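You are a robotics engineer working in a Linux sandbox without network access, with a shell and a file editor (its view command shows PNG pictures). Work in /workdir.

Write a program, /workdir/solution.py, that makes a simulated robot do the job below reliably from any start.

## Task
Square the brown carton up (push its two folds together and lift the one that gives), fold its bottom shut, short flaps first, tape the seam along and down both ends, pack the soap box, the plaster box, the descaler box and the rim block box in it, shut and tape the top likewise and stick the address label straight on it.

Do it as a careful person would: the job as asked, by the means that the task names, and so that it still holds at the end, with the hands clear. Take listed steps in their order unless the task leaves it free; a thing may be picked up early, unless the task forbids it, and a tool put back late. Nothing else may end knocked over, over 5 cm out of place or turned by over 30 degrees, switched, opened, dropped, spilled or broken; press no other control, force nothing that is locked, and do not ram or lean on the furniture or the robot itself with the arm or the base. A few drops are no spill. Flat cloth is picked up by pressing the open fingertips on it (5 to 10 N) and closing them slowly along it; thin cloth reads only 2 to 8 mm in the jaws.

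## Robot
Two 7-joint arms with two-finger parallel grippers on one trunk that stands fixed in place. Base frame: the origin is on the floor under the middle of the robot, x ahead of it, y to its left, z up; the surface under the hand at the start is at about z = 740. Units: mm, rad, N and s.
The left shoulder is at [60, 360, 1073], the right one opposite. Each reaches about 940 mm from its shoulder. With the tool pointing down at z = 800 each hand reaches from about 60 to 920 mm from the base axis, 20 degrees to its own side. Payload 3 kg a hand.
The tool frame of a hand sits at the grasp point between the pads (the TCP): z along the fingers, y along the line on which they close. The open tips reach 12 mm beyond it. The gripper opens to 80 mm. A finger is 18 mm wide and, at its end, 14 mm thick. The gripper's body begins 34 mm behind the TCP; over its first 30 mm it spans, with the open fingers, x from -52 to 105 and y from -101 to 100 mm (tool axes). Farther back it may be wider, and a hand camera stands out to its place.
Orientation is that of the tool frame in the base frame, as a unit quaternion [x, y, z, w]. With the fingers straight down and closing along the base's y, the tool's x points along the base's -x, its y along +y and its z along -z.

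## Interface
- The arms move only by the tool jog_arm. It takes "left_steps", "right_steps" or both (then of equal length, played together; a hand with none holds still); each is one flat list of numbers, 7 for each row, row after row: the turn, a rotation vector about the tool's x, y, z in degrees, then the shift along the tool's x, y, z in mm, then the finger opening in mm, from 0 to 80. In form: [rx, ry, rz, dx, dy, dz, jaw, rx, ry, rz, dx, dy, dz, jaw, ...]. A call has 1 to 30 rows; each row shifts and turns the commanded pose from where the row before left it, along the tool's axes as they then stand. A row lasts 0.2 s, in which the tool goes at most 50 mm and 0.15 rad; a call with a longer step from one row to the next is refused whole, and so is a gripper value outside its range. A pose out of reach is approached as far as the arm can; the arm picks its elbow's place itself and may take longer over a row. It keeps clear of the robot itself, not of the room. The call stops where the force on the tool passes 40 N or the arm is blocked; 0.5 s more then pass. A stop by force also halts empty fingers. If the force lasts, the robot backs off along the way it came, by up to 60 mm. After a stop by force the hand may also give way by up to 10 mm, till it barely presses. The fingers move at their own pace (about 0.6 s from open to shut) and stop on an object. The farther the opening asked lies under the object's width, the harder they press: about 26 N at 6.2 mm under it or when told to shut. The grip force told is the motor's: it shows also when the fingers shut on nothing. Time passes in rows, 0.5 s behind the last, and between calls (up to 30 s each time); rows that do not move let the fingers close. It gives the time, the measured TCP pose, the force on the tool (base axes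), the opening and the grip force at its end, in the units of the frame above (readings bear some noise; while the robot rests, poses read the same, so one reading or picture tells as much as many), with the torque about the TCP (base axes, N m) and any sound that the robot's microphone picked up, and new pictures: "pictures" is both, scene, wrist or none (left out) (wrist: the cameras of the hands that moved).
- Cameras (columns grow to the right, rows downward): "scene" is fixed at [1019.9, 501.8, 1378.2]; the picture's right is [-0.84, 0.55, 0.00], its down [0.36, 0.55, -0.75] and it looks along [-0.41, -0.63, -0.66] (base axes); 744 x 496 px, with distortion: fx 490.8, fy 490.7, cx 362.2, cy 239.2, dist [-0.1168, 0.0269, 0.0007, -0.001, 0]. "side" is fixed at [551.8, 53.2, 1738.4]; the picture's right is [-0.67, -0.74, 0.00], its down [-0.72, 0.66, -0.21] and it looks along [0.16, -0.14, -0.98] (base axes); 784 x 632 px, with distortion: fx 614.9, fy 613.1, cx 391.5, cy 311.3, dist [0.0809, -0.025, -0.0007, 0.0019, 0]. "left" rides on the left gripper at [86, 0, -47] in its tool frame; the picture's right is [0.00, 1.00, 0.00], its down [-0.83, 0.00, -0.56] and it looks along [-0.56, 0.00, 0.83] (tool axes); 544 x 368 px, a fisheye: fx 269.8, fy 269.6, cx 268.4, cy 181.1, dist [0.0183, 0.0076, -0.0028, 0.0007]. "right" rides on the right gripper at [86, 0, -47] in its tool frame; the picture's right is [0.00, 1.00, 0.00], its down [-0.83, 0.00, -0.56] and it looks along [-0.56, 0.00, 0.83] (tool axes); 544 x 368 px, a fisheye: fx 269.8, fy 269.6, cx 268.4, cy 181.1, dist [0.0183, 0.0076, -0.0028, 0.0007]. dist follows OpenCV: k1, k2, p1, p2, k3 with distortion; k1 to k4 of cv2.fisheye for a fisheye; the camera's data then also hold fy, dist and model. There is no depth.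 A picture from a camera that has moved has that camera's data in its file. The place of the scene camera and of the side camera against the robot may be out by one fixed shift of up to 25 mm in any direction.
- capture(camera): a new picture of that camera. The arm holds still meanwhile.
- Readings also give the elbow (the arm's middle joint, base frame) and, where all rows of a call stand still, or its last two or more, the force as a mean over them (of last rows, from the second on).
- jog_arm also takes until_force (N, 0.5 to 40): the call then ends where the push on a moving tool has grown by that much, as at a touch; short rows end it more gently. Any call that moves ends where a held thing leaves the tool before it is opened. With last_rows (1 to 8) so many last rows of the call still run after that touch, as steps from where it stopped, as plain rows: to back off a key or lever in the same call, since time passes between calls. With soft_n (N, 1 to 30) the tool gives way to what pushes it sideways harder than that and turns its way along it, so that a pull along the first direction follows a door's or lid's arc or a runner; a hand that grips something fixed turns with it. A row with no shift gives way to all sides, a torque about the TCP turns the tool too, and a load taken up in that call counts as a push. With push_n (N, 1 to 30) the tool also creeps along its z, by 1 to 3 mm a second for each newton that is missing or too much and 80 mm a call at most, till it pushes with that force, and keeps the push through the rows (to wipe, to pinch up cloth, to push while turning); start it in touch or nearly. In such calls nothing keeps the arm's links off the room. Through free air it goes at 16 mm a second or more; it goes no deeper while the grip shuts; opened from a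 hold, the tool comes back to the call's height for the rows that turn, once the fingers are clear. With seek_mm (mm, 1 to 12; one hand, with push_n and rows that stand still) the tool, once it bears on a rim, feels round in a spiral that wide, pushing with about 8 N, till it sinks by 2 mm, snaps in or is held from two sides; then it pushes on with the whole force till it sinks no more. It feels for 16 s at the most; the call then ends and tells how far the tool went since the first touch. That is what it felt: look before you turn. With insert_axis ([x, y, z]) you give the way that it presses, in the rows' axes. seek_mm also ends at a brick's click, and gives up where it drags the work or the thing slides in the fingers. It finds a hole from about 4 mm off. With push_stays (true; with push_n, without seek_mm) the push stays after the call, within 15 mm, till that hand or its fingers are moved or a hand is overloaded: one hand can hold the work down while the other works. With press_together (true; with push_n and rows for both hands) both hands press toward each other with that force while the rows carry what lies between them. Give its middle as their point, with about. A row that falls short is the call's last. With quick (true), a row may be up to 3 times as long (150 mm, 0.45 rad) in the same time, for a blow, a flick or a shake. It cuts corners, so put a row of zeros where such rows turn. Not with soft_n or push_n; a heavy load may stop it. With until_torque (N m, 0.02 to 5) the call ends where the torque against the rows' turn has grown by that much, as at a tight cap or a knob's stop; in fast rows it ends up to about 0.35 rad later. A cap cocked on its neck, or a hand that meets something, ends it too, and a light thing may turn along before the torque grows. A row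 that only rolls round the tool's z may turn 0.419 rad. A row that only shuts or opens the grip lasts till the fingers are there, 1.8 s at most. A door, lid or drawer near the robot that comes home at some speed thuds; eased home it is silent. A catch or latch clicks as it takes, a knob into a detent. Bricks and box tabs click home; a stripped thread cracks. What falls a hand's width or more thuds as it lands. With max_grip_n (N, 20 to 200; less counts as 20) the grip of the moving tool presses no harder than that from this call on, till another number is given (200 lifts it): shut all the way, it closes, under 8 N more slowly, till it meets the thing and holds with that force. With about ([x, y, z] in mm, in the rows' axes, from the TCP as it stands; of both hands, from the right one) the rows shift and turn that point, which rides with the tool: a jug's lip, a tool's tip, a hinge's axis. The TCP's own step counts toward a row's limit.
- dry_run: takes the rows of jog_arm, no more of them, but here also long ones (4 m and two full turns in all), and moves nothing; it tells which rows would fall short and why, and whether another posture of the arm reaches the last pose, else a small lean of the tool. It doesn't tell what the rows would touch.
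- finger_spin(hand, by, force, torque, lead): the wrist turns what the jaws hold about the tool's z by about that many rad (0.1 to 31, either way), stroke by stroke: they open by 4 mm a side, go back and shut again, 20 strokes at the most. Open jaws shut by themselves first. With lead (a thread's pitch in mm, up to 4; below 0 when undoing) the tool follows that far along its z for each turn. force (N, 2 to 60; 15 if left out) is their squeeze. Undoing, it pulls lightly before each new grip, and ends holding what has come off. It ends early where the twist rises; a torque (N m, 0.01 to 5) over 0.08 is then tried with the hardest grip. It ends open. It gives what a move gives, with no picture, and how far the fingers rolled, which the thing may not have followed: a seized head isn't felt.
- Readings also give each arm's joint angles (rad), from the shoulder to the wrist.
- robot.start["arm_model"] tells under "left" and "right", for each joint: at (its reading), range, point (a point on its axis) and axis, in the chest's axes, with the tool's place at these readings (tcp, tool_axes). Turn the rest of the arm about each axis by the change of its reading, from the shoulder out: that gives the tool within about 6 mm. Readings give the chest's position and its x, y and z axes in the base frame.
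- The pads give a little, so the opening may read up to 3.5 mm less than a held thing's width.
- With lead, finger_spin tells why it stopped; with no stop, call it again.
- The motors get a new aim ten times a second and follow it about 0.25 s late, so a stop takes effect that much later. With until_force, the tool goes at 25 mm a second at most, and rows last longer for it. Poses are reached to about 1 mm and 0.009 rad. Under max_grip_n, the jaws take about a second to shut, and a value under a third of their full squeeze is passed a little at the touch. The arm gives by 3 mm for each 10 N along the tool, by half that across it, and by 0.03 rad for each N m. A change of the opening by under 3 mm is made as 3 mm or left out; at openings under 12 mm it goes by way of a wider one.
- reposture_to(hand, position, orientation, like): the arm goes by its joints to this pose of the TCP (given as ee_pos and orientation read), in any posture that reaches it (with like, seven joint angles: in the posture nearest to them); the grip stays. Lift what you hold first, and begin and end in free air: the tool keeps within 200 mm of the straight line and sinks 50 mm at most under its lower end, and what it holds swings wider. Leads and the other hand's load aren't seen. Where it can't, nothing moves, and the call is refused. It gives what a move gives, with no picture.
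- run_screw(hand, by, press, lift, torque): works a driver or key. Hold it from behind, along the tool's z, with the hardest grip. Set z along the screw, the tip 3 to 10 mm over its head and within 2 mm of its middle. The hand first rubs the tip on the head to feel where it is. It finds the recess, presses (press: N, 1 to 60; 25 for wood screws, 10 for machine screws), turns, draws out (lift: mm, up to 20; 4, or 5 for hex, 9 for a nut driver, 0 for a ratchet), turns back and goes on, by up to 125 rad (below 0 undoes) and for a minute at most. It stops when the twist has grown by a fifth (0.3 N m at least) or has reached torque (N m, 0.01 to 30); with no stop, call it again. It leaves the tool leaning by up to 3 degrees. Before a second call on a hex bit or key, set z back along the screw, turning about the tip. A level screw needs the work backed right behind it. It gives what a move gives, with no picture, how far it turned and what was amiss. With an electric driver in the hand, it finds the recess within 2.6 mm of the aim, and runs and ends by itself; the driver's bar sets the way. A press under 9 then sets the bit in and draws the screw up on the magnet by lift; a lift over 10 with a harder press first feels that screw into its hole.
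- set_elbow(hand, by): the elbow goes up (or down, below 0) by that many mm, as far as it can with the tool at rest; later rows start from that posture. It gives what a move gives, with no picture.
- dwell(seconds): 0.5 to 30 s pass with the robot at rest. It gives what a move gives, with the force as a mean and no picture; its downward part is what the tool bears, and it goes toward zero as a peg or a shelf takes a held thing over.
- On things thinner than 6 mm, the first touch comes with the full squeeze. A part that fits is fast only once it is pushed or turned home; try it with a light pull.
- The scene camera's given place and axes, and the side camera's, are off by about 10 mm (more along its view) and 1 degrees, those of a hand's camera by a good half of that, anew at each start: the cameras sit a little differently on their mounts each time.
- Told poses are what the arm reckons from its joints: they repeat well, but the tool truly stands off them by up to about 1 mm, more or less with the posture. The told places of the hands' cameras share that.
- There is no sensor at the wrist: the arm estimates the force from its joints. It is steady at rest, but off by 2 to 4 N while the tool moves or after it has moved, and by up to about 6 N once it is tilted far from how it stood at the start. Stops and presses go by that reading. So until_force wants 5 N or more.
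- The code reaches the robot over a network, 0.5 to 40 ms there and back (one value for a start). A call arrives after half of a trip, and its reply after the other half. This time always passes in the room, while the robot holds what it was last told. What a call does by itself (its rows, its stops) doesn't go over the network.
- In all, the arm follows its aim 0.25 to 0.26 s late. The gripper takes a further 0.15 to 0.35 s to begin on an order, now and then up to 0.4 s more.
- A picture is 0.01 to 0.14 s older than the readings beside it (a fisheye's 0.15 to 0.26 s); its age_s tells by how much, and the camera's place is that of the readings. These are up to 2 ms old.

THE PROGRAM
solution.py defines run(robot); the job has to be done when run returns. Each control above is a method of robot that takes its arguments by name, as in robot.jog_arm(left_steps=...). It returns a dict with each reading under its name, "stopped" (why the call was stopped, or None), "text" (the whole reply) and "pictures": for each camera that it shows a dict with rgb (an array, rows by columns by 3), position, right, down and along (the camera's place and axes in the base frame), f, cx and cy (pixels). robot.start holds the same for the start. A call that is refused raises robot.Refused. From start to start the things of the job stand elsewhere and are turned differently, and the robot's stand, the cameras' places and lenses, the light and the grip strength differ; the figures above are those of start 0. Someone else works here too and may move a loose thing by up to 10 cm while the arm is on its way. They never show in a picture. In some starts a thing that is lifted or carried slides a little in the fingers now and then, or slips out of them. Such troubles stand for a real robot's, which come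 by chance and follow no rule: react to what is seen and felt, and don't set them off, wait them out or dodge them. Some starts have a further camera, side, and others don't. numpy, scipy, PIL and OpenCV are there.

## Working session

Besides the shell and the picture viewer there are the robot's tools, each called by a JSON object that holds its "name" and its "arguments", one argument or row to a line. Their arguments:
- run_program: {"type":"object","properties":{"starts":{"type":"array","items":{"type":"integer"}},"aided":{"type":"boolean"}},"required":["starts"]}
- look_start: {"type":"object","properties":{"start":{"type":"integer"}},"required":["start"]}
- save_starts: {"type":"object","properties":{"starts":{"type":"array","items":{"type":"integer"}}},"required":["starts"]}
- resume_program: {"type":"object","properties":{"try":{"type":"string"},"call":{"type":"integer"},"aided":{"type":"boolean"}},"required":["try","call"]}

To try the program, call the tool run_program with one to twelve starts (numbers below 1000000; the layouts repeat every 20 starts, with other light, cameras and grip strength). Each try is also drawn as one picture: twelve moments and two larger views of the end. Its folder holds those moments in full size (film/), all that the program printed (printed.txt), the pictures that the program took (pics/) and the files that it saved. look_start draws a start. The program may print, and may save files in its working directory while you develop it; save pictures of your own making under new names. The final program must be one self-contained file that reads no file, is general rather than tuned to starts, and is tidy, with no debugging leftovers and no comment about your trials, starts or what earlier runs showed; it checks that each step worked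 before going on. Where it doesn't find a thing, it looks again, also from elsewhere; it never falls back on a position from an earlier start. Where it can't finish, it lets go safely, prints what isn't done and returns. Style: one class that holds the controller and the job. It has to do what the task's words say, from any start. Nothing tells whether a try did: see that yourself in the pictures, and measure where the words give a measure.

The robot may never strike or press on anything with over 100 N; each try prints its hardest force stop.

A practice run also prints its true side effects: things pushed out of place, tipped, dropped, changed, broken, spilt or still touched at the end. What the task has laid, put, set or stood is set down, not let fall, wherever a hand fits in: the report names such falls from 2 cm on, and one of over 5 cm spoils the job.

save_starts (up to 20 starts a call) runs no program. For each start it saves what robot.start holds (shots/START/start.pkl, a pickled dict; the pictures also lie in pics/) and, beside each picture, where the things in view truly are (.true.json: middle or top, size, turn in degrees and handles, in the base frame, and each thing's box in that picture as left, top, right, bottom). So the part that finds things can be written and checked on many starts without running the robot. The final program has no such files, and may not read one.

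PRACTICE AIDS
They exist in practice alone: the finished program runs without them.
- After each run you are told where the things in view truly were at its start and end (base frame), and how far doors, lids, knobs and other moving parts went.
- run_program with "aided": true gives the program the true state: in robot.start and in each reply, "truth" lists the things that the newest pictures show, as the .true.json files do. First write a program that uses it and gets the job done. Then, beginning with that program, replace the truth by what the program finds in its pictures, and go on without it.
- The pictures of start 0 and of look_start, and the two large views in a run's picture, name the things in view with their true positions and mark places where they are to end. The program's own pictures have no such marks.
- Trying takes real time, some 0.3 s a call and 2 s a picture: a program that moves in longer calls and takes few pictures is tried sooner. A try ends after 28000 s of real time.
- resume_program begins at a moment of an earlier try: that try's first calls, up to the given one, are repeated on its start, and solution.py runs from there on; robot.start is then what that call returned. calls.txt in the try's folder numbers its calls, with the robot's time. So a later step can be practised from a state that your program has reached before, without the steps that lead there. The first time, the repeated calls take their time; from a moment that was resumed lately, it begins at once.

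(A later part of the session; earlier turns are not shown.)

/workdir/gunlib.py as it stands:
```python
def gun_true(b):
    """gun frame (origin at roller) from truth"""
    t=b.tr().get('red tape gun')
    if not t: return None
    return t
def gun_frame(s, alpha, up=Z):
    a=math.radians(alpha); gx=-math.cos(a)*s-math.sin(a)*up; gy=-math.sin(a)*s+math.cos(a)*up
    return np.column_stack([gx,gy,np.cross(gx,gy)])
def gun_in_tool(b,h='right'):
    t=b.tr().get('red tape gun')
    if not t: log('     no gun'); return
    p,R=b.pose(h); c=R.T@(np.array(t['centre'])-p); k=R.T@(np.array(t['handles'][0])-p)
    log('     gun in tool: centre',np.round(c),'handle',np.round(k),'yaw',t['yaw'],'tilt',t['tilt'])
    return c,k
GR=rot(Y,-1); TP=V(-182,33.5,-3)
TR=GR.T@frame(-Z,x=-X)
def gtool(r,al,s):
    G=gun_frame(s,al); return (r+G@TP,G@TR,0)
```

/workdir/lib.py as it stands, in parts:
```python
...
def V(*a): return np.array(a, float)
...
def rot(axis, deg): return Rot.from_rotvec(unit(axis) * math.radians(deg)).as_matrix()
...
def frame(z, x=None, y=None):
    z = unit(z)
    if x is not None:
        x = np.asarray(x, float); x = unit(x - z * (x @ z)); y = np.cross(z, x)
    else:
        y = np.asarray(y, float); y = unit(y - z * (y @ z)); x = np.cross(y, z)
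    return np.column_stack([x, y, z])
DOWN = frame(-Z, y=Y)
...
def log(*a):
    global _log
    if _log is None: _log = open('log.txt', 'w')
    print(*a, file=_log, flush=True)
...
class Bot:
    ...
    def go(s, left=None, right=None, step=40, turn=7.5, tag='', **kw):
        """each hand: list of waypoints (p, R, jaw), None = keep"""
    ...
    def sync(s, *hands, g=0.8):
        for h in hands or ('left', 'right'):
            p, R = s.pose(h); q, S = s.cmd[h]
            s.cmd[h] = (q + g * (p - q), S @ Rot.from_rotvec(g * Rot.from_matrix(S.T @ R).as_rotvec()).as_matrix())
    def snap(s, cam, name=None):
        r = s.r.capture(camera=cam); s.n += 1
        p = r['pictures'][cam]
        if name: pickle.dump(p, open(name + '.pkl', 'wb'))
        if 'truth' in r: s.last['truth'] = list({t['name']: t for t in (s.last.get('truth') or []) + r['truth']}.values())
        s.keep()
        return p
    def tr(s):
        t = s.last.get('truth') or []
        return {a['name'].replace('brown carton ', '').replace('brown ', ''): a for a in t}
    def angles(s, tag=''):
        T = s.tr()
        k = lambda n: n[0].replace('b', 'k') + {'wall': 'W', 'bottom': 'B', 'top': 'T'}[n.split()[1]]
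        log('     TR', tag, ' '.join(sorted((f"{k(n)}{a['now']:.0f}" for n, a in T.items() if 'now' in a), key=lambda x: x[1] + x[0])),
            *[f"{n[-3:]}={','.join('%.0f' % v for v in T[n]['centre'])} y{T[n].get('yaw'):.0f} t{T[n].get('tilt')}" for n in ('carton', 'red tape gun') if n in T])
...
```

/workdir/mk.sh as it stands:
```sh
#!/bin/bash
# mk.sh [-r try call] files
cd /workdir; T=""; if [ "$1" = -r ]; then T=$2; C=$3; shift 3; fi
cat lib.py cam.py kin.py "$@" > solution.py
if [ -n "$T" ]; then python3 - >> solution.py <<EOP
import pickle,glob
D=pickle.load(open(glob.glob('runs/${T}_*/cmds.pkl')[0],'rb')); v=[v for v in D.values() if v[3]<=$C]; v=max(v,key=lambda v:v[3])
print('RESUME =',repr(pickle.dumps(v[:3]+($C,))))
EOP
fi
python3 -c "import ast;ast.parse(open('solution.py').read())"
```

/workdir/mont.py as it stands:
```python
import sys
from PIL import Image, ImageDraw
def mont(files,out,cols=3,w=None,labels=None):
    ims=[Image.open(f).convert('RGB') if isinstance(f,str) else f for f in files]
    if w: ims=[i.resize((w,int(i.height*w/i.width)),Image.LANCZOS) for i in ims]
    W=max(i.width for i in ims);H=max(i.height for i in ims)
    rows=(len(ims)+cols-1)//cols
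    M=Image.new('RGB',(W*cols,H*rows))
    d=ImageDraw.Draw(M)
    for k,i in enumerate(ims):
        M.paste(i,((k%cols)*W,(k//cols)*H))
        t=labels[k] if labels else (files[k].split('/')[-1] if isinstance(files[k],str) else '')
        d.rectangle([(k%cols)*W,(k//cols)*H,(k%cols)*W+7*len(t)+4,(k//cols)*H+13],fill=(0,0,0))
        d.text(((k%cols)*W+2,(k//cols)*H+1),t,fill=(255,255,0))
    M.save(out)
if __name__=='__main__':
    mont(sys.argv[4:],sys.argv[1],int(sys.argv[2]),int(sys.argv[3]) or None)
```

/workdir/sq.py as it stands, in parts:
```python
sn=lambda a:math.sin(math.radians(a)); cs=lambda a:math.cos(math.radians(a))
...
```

View /workdir/v/a.png

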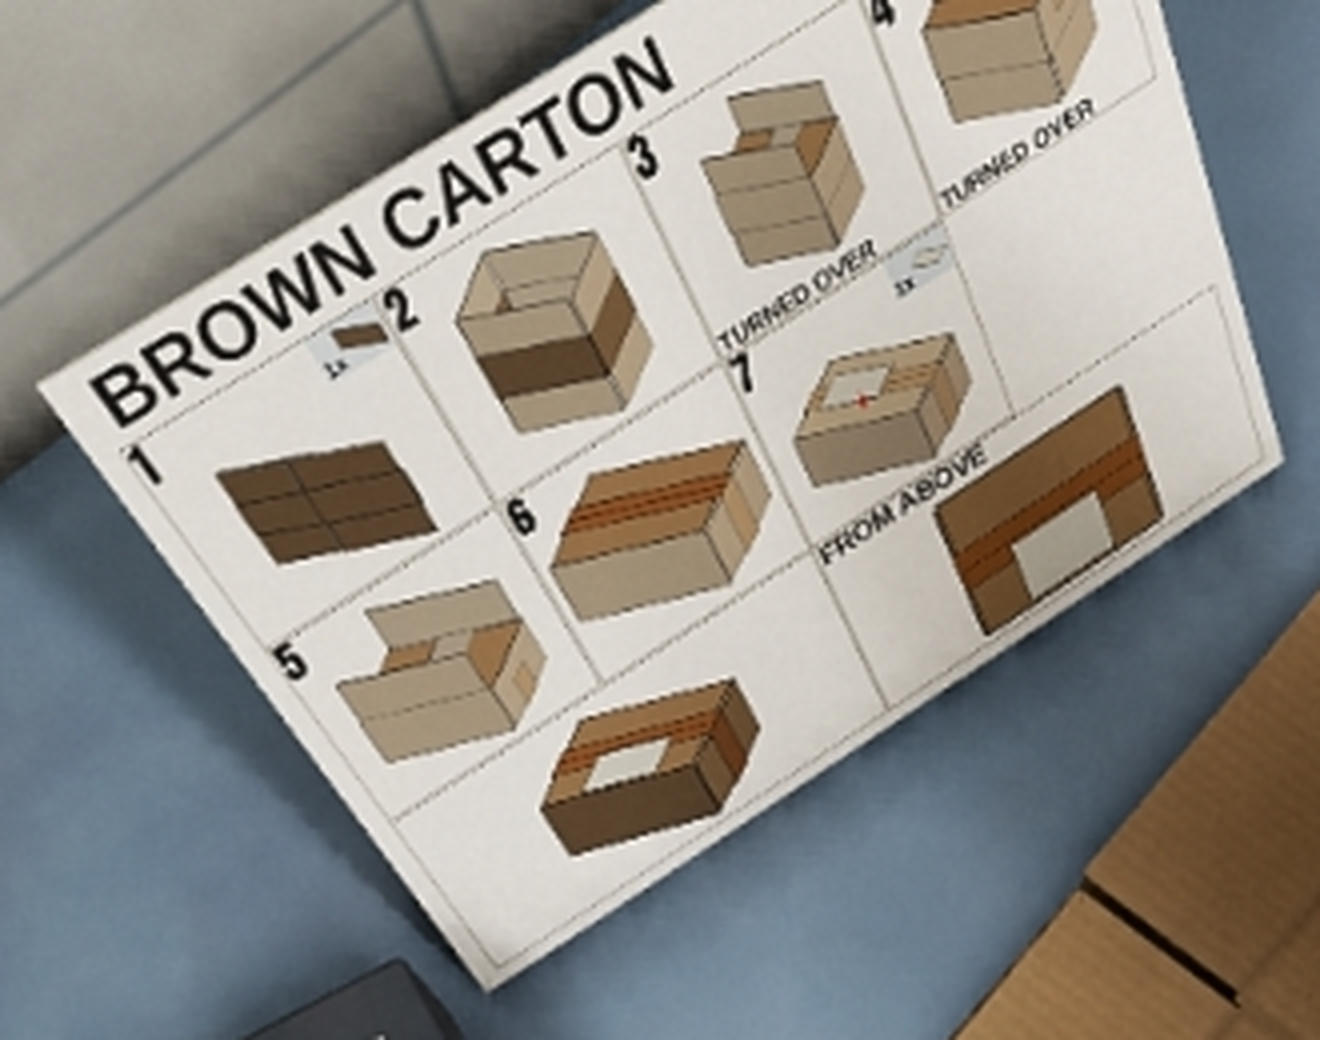

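```bash
cd /workdir; cat > e18.py <<'E'
def linfo(b):
    t=b.tr().get('address label'); log('     label',t and {k:t[k] for k in t if k not in('name','box')})
def main(robot):
    b = Bot(robot); rim=102; b.verbose=True
    b.go(right=[(V(760,-350,980),None,80)]); b.go(right=(V(620,-400,1020),DOWN,80))
    b.snap('scene'); b.snap('side'); b.angles(); linfo(b)
    t=b.tr()['address label']; d=rot(Z,t['yaw']+90)@X; w=np.cross(Z,d); tip=V(*t['centre'])-d*(57-17)
    def H(p,t,j):
        R=frame(d*cs(t)-Z*sn(t),x=w); return (p-R@V(0,0,12),R,j)
    b.go(left=[H(tip-d*60+Z*120,45,40),H(tip-d*40,45,40)],pictures='both'); b.sync('left')
    b.go(left=H(tip,45,40),step=10,pictures='both'); linfo(b)
    b.go(left=[H(tip,45,0)]*5,pictures='both'); linfo(b)
    for dz,dx in ((20,2),(45,12),(80,35),(130,60)):
        b.go(left=H(tip+Z*dz+d*dx,45,0),step=5,pictures='both'); linfo(b)
    b.go(left=H(tip+Z*160-d*60,45,0),step=15,pictures='both'); linfo(b); b.snap('side')
E
./mk.sh -r 057 288 sq.py fl.py gunlib.py f2.py pk.py tp.py e18.py
```

```text
(no output)
```

{"name": "resume_program", "arguments": {
  "try": "057_start8",
  "call": 288,
  "aided": true
}}

```text
start 8: the program ran to its end; ended at 624 s after 13 calls; force stops 0; side effects: supplies label is still touched; plaster box was let fall 2 cm into its place; picture: runs/058_start8/film.png
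truly, at the start (base frame, mm): brown carton middle [760.0, -165.0, 742.0], turned -90.0 degrees; soap box middle [770.0, 40.0, 755.0], turned -87.0 degrees; brown carton inside top [715.0, -165.0, 828.0], turned -90.0 degrees; plaster box middle [770.0, 165.0, 753.0], turned -94.0 degrees; descaler box middle [675.0, 40.0, 757.0], turned -92.0 degrees; rim block box middle [675.0, 165.0, 756.0], turned -85.0 degrees; address label middle [895.0, 70.0, 815.0], turned -90.0 degrees; brown carton back bottom flap middle [666.0, -335.0, 752.0], turned to 0.0 degrees (shut 90.0, open 0.0); brown carton right bottom flap middle [670.0, -370.0, 745.0], turned to -0.0 degrees (shut 90.0, open 0.0); brown carton back wall middle [760.0, -335.0, 752.0], turned to 178.0 degrees (shut 90.0, open 0.0); brown carton front bottom flap middle [666.0, -165.0, 742.0], turned to 0.0 degrees (shut 90.0, open 0.0); brown carton right wall middle [760.0, -370.0, 745.0], turned to 2.0 degrees (shut 90.0, open 0.0); brown carton left bottom flap middle [670.0, -130.0, 749.0], turned to 0.0 degrees (shut 90.0, open 0.0); brown carton left wall middle [760.0, -130.0, 749.0], turned to 2.0 degrees (shut 90.0, open 0.0); label feeder middle [921.0, 70.0, 777.0], turned -90.0 degrees; brown carton back top flap middle [854.0, -335.0, 752.0], turned to 0.0 degrees (shut 90.0, open 0.0)
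truly, at the end (base frame, mm): brown carton middle [716.0, -79.0, 792.0], turned -24.0 degrees; address label middle [816.0, 69.0, 942.0], turned -90.0 degrees; label feeder middle [921.0, 70.0, 777.0], turned -90.0 degrees; brown carton front top flap middle [698.0, -119.0, 843.0], turned to 90.3 degrees (shut 90.0, open 0.0); brown carton back top flap middle [663.0, -199.0, 843.0], turned to 90.2 degrees (shut 90.0, open 0.0); brown carton back wall middle [645.0, -238.0, 792.0], turned to 90.2 degrees (shut 90.0, open 0.0); brown carton right top flap middle [752.0, -191.0, 839.0], turned to 90.0 degrees (shut 90.0, open 0.0); brown carton left top flap middle [609.0, -127.0, 839.0], turned to 90.0 degrees (shut 90.0, open 0.0); brown carton front bottom flap middle [698.0, -119.0, 742.0], turned to 90.0 degrees (shut 90.0, open 0.0); brown carton right wall middle [792.0, -208.0, 792.0], turned to 89.8 degrees (shut 90.0, open 0.0); brown carton left wall middle [569.0, -109.0, 792.0], turned to 89.8 degrees (shut 90.0, open 0.0); red tape gun middle [788.0, -587.0, 769.0], turned 9.0 degrees
truly, parts that move: brown carton back bottom flap turns from 90 (shut) to 0 (open) degrees: 0 at the start, 0 to 0 on the way, 0 at the end; brown carton right bottom flap turns from 90 (shut) to 0 (open) degrees: -0 at the start, -0 to -0 on the way, -0 at the end; brown carton back wall turns from 90 (shut) to 0 (open) degrees: 178 at the start, 90.2 to 178 on the way, 90.2 at the end; brown carton front bottom flap turns from 90 (shut) to 0 (open) degrees: 0 at the start, 0 to 90 on the way, 90 at the end; brown carton right wall turns from 90 (shut) to 0 (open) degrees: 2 at the start, 2 to 89.8 on the way, 89.8 at the end; brown carton left bottom flap turns from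 90 (shut) to 0 (open) degrees: 0 at the start, 0 to 89.7 on the way, 89.7 at the end; brown carton left wall turns from 90 (shut) to 0 (open) degrees: 2 at the start, 2 to 89.8 on the way, 89.8 at the end; brown carton back top flap turns from 90 (shut) to 0 (open) degrees: 0 at the start, 0 to 90.3 on the way, 90.2 at the end
```

```bash
cd /workdir; cut -c1-260 runs/058_start8/log.txt; python3 mont.py v/a.png 4 400 $(ls runs/058_start8/pics/*left.png | tail -8)  $(ls runs/058_start8/pics/*scene.png | tail -8)
```

```text
[289] 599s  | r 762,-349,982 err 2,1,2/1 F 0.4,0.6,1.2 w79.9 T -0.36,0.08,0.01 q -1.0,1.2,1.4,1.5,-0.9,1.3,-2.3
[290] 603s  | r 622,-400,1023 err 2,0,3/0 F -1.4,-0.3,0.5 w79.9 T -0.01,-0.10,0.04 q -1.4,0.4,1.4,2.0,-0.5,1.1,0.3
     TR  lB90 fT90 kT90 lT90 rT90 kW90 lW90 rW90 ton=716,-79,792 y-24 t90 gun=788,-587,769 y9 t0
     label {'centre': [895.0, 70.0, 815.0], 'size': [76.0, 114.0, 0.0], 'yaw': -90.0, 'tilt': 0, 'foot_top_z': [814.0, 816.0]}
[293] 608s  | l 806,70,823 F -2.6,0.6,-1.0 w40.3 T 0.42,-0.16,0.01 q 0.7,1.0,-0.5,1.5,-0.7,-0.0,-0.3
[294] 609s  | l 847,70,824 F -2.9,1.4,0.9 w40.3 T 0.06,0.04,-0.04 q 0.5,1.1,-0.3,1.3,-0.7,0.1,-0.4
     label {'centre': [895.0, 70.0, 815.0], 'size': [76.0, 114.0, 0.0], 'yaw': -90.0, 'tilt': 0, 'foot_top_z': [814.0, 816.0]}
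[295] 613s  | l 849,70,832 err 3,0,9/1 F -0.1,2.4,12.1 w4.3 T 0.18,-0.17,0.14 q 0.6,1.1,-0.4,1.3,-0.7,0.1,-0.4
     label {'centre': [897.0, 70.0, 825.0], 'size': [76.0, 114.0, 0.0], 'yaw': -90.0, 'tilt': 0, 'foot_top_z': [815.0, 835.0]}
[296] 614s  | l 849,70,843 F -1.2,0.8,-0.6 w0.3 T 0.18,-0.13,-0.10 q 0.5,1.1,-0.3,1.3,-0.7,0.1,-0.5
     label {'centre': [896.0, 69.0, 831.0], 'size': [76.0, 114.0, 0.0], 'yaw': -90.0, 'tilt': 8, 'foot_top_z': [815.0, 847.0]}
[297] 616s  | l 859,70,868 F -1.3,-0.3,-1.8 w0.3 T 0.39,-0.16,-0.06 q 0.5,1.0,-0.3,1.3,-0.6,0.2,-0.5
     label {'centre': [902.0, 69.0, 844.0], 'size': [76.0, 114.0, 0.0], 'yaw': -90.0, 'tilt': 30, 'foot_top_z': [815.0, 872.0]}
[298] 618s  | l 882,70,904 F -3.9,0.6,-2.7 w0.3 T 0.30,-0.14,-0.22 q 0.4,1.0,-0.2,1.2,-0.6,0.3,-0.6
     label {'centre': [912.0, 70.0, 863.0], 'size': [76.0, 114.0, 0.0], 'yaw': -90.0, 'tilt': 55, 'foot_top_z': [818.0, 908.0]}
[299] 622s  | l 907,70,953 F -0.8,1.4,0.1 w0.3 T 0.10,0.16,-0.12 q 0.4,1.1,-0.1,1.0,-0.5,0.4,-0.8
     label {'centre': [937.0, 69.0, 912.0], 'size': [76.0, 114.0, 0.0], 'yaw': -90.0, 'tilt': 55, 'foot_top_z': [867.0, 958.0]}
[300] 624s  | l 786,70,984 F -1.7,1.7,-1.1 w0.3 T 0.25,-0.05,-0.02 q 0.6,0.6,-0.3,1.7,-0.8,0.2,-0.4
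     label {'centre': [816.0, 69.0, 943.0], 'size': [76.0, 114.0, 0.0], 'yaw': -90.0, 'tilt': 55, 'foot_top_z': [898.0, 988.0]}
```

View /workdir/v/a.png

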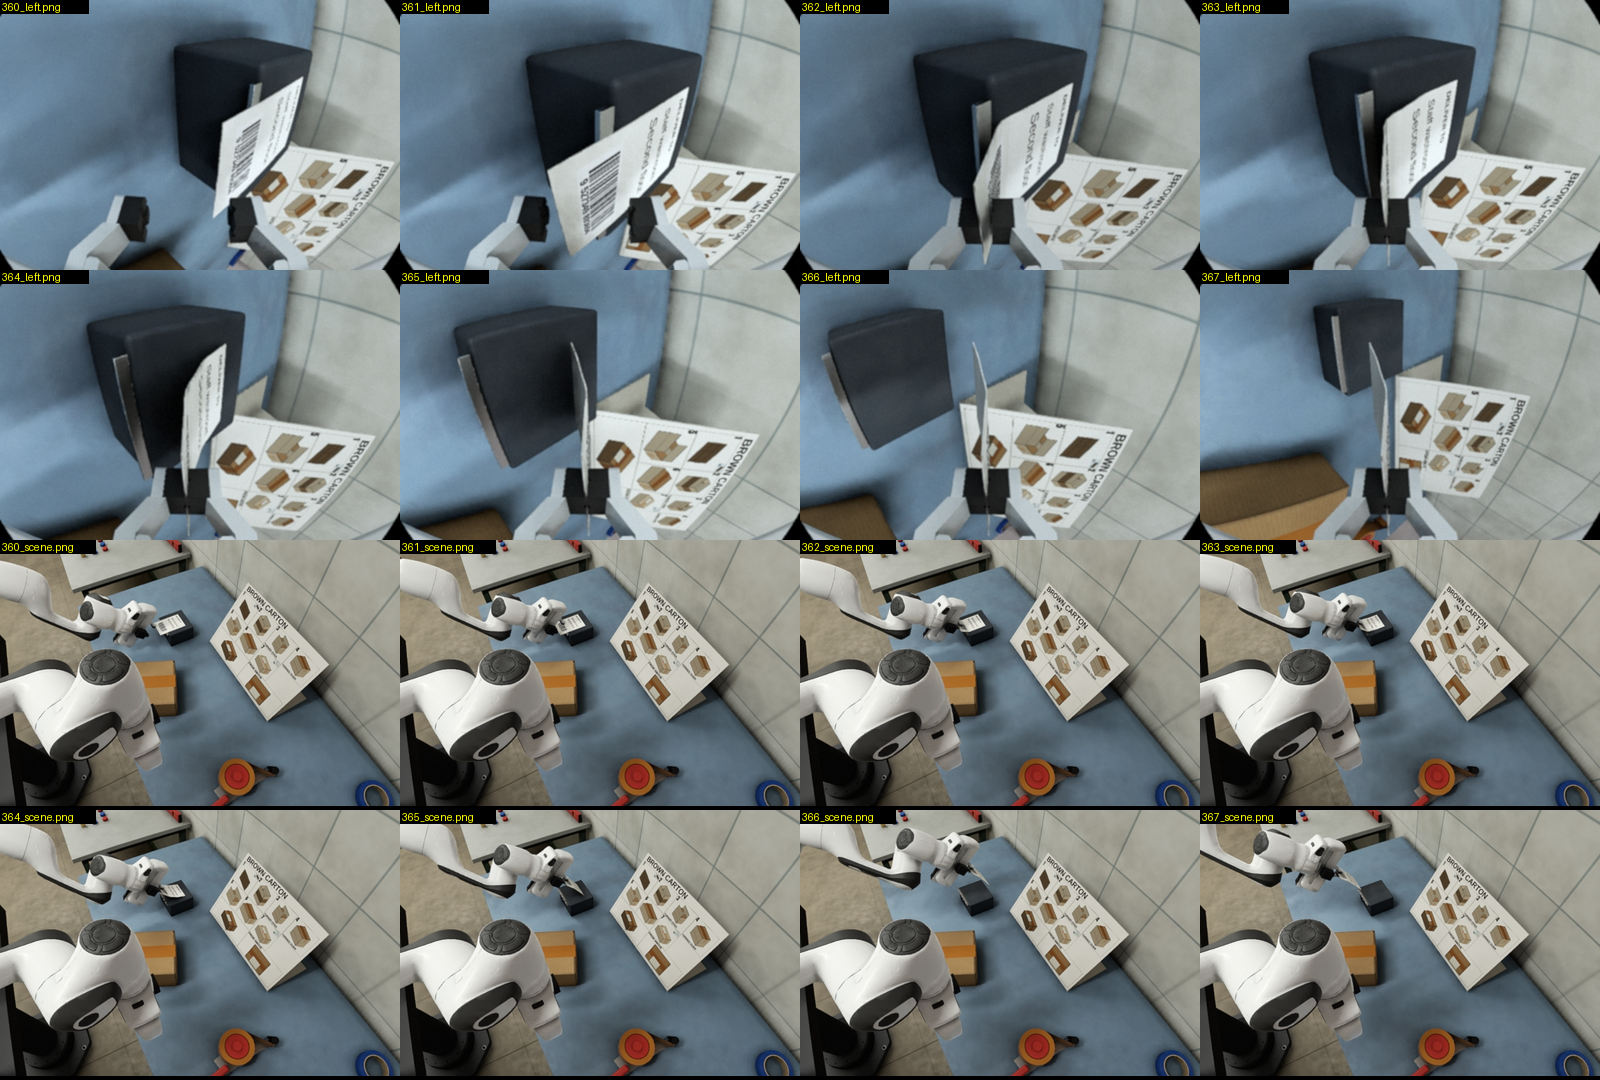

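```bash
cd /workdir
cat > e19.py <<'E'
def linfo(b):
    t=b.tr().get('address label'); log('     label',t and [t[k] for k in ('centre','yaw','tilt','foot_top_z')])
def main(robot):
    b = Bot(robot); rim=102
    c=V(680.5,-158.5,740); a=rot(Z,-24)@X; n=np.cross(Z,a); top=c+Z*(rim+3)+n*44
    def H(x,z,t,j,s=0):
        R=frame(a*cs(t)-Z*sn(t),x=n); return (top+a*x+Z*z-R@V(0,0,12)+s*(a*sn(t)+Z*cs(t)),R,j)
    b.go(left=[H(-10,150,45,0),H(0,95,45,0)],pictures='both'); b.sync('left'); linfo(b)
    for x,z,t in ((-2,80,45),(-8,70,45),(-18,55,48),(-28,35,52),(-33,20,57),(-34,11,60)):
        b.go(left=H(x,z,t,0),step=4,pictures='both'); linfo(b)
    b.go(left=[H(-34,11,60,14,4)]*4,pictures='both'); linfo(b)
    for x,z in ((-50,14),(-70,20),(-90,50)):
        b.go(left=H(x,z,60,14,4),step=4,pictures='both'); linfo(b)
    b.snap('side')
E
./mk.sh -r 058 300 sq.py fl.py gunlib.py f2.py pk.py tp.py e19.py
```

```text
(no output)
```

{"name": "resume_program", "arguments": {
  "try": "058_start8",
  "call": 300,
  "aided": true
}}

```text
start 8: the program ran to its end; ended at 642 s after 12 calls; force stops 0; side effects: plaster box was let fall 2 cm into its place; picture: runs/059_start8/film.png
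truly, at the start (base frame, mm): brown carton middle [760.0, -165.0, 742.0], turned -90.0 degrees; soap box middle [770.0, 40.0, 755.0], turned -87.0 degrees; brown carton inside top [715.0, -165.0, 828.0], turned -90.0 degrees; plaster box middle [770.0, 165.0, 753.0], turned -94.0 degrees; descaler box middle [675.0, 40.0, 757.0], turned -92.0 degrees; rim block box middle [675.0, 165.0, 756.0], turned -85.0 degrees; address label middle [895.0, 70.0, 815.0], turned -90.0 degrees; brown carton back bottom flap middle [666.0, -335.0, 752.0], turned to 0.0 degrees (shut 90.0, open 0.0); brown carton right bottom flap middle [670.0, -370.0, 745.0], turned to -0.0 degrees (shut 90.0, open 0.0); brown carton back wall middle [760.0, -335.0, 752.0], turned to 178.0 degrees (shut 90.0, open 0.0); brown carton front bottom flap middle [666.0, -165.0, 742.0], turned to 0.0 degrees (shut 90.0, open 0.0); brown carton right wall middle [760.0, -370.0, 745.0], turned to 2.0 degrees (shut 90.0, open 0.0); brown carton left bottom flap middle [670.0, -130.0, 749.0], turned to 0.0 degrees (shut 90.0, open 0.0); brown carton left wall middle [760.0, -130.0, 749.0], turned to 2.0 degrees (shut 90.0, open 0.0); label feeder middle [921.0, 70.0, 777.0], turned -90.0 degrees; brown carton back top flap middle [854.0, -335.0, 752.0], turned to 0.0 degrees (shut 90.0, open 0.0)
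truly, at the end (base frame, mm): brown carton middle [715.0, -78.0, 792.0], turned -24.0 degrees; address label middle [695.0, -116.0, 845.0], turned -114.0 degrees; brown carton left top flap middle [608.0, -126.0, 839.0], turned to 90.0 degrees (shut 90.0, open 0.0); brown carton front top flap middle [697.0, -118.0, 843.0], turned to 90.2 degrees (shut 90.0, open 0.0); brown carton left wall middle [568.0, -109.0, 792.0], turned to 89.8 degrees (shut 90.0, open 0.0); brown carton back top flap middle [662.0, -198.0, 843.0], turned to 90.2 degrees (shut 90.0, open 0.0); brown carton right top flap middle [751.0, -190.0, 839.0], turned to 90.0 degrees (shut 90.0, open 0.0); brown carton back wall middle [644.0, -237.0, 792.0], turned to 90.2 degrees (shut 90.0, open 0.0); brown carton right wall middle [791.0, -207.0, 792.0], turned to 89.8 degrees (shut 90.0, open 0.0); red tape gun middle [788.0, -587.0, 769.0], turned 9.0 degrees; label feeder middle [921.0, 70.0, 777.0], turned -90.0 degrees
truly, parts that move: brown carton back bottom flap turns from 90 (shut) to 0 (open) degrees: 0 at the start, 0 to 0 on the way, 0 at the end; brown carton right bottom flap turns from 90 (shut) to 0 (open) degrees: -0 at the start, -0 to -0 on the way, -0 at the end; brown carton back wall turns from 90 (shut) to 0 (open) degrees: 178 at the start, 90.2 to 178 on the way, 90.2 at the end; brown carton front bottom flap turns from 90 (shut) to 0 (open) degrees: 0 at the start, 0 to 90 on the way, 90 at the end; brown carton right wall turns from 90 (shut) to 0 (open) degrees: 2 at the start, 2 to 89.8 on the way, 89.8 at the end; brown carton left bottom flap turns from 90 (shut) to 0 (open) degrees: 0 at the start, 0 to 0 on the way, 0 at the end; brown carton left wall turns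 from 90 (shut) to 0 (open) degrees: 2 at the start, 2 to 89.8 on the way, 89.8 at the end; brown carton back top flap turns from 90 (shut) to 0 (open) degrees: 0 at the start, 0 to 90.2 on the way, 90.2 at the end
```

```bash
cd /workdir; cat runs/059_start8/log.txt | tr '\n' '~' | sed 's/~     label/ L/g' | tr '~' '\n' | cut -c1-260; python3 mont.py v/a.png 4 400 $(ls runs/059_start8/pics/*left.png | tail -11)  $(ls runs/059_start8/pics/*side.png | tail -1)
```

```text
[301] 626s  | l 689,-115,948 F -2.0,1.4,-0.9 w0.3 L [[716.0, -128.0, 907.0], -114.0, 55, [862.0, 952.0]]
[302] 628s  | l 690,-113,933 F -1.8,1.5,-0.6 w0.3 L [[716.0, -125.0, 892.0], -114.0, 56, [846.0, 937.0]]
[303] 629s  | l 684,-111,923 F -1.9,1.4,-0.7 w0.3 L [[715.0, -126.0, 886.0], -114.0, 48, [844.0, 927.0]]
[304] 630s  | l 675,-107,908 F -1.5,2.6,0.5 w0.3 L [[712.0, -123.0, 878.0], -114.0, 36, [844.0, 912.0]]
[305] 632s  | l 666,-103,888 F -1.6,1.3,-0.2 w0.3 L [[706.0, -121.0, 869.0], -114.0, 24, [844.0, 893.0]]
[306] 634s  | l 663,-101,874 F -1.9,4.5,1.4 w0.3 L [[703.0, -120.0, 862.0], -114.0, 3, [844.0, 879.0]]
[307] 635s  | l 663,-101,873 err 1,1,7/0 F -2.8,3.6,9.2 w0.3 L [[703.0, -120.0, 861.0], -114.0, 0, [844.0, 878.0]]
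[308] 636s  | l 665,-102,868 F -2.8,2.1,-0.6 w14.5 L [[700.0, -119.0, 858.0], -114.0, 0, [844.0, 872.0]]
[309] 638s  | l 651,-96,871 F -0.8,0.2,-0.1 w14.5 L [[697.0, -117.0, 854.0], -114.0, 0, [844.0, 863.0]]
[310] 639s  | l 633,-88,876 F -1.0,0.8,0.5 w14.5 L [[695.0, -116.0, 845.0], -114.0, 0, [844.0, 845.0]]
[311] 642s  | l 614,-79,907 F -0.3,-0.4,-1.2 w14.5 L [[695.0, -116.0, 845.0], -114.0, 0, [844.0, 845.0]]
```

View /workdir/v/a.png

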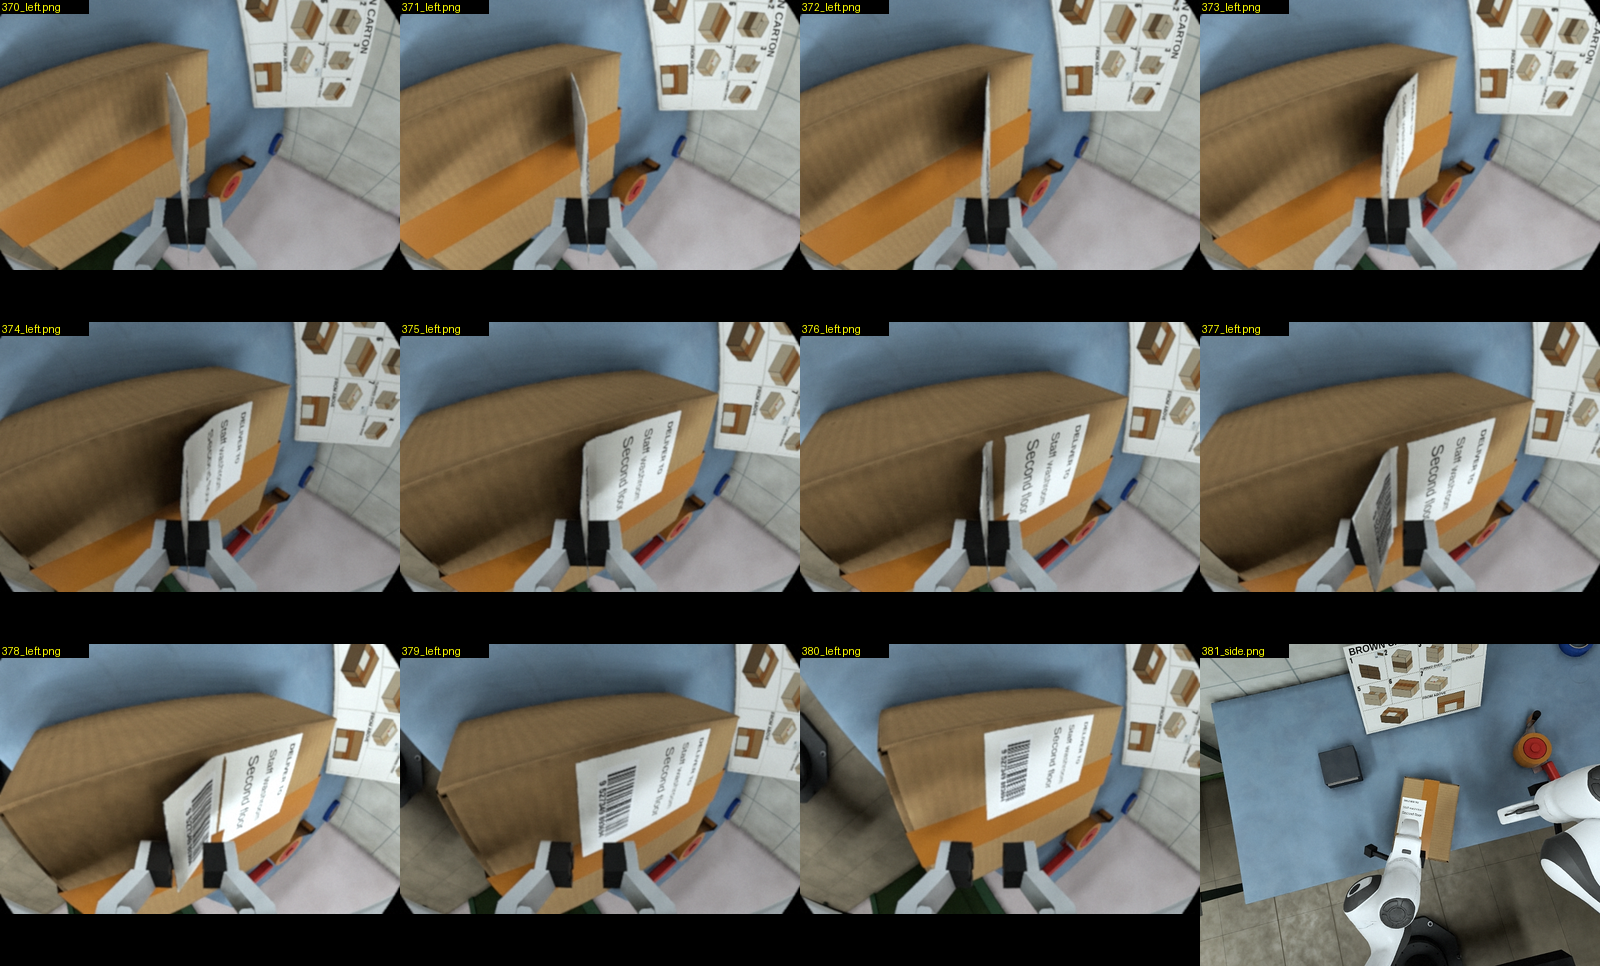

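```bash
cd /workdir
cat > e20.py <<'E'
def main(robot):
    b=Bot(robot); out=[]
    def P(x,y,z,yaw,pitch,roll=0): return (V(x,y,z),rot(Z,yaw)@rot(Y,-pitch)@rot(X,roll)@DOWN,80)
    VIEWS=[(P(560,120,1000,0,0),P(560,-400,1000,0,0)),
           (P(640,260,980,-55,-5),P(660,-200,980,-55,-5)),
           (P(700,130,1010,0,-28),P(700,-400,1010,0,-28)),
           (P(640,20,980,50,0),P(640,-560,980,55,0)),
           (P(640,100,900,0,22),P(660,-400,900,0,22)),
           (P(600,100,960,-20,0,-25),P(620,-420,960,20,0,25))]
    for l,r in VIEWS:
        b.go(left=l,right=r); b.go(left=[l],right=[r],pictures='wrist')
        out.append({k:b.last[k] for k in b.last})
    b.snap('scene')
    pickle.dump((out,b.tr(),robot.start),open('survey.pkl','wb'))
E
./mk.sh e20.py
```

```text
(no output)
```

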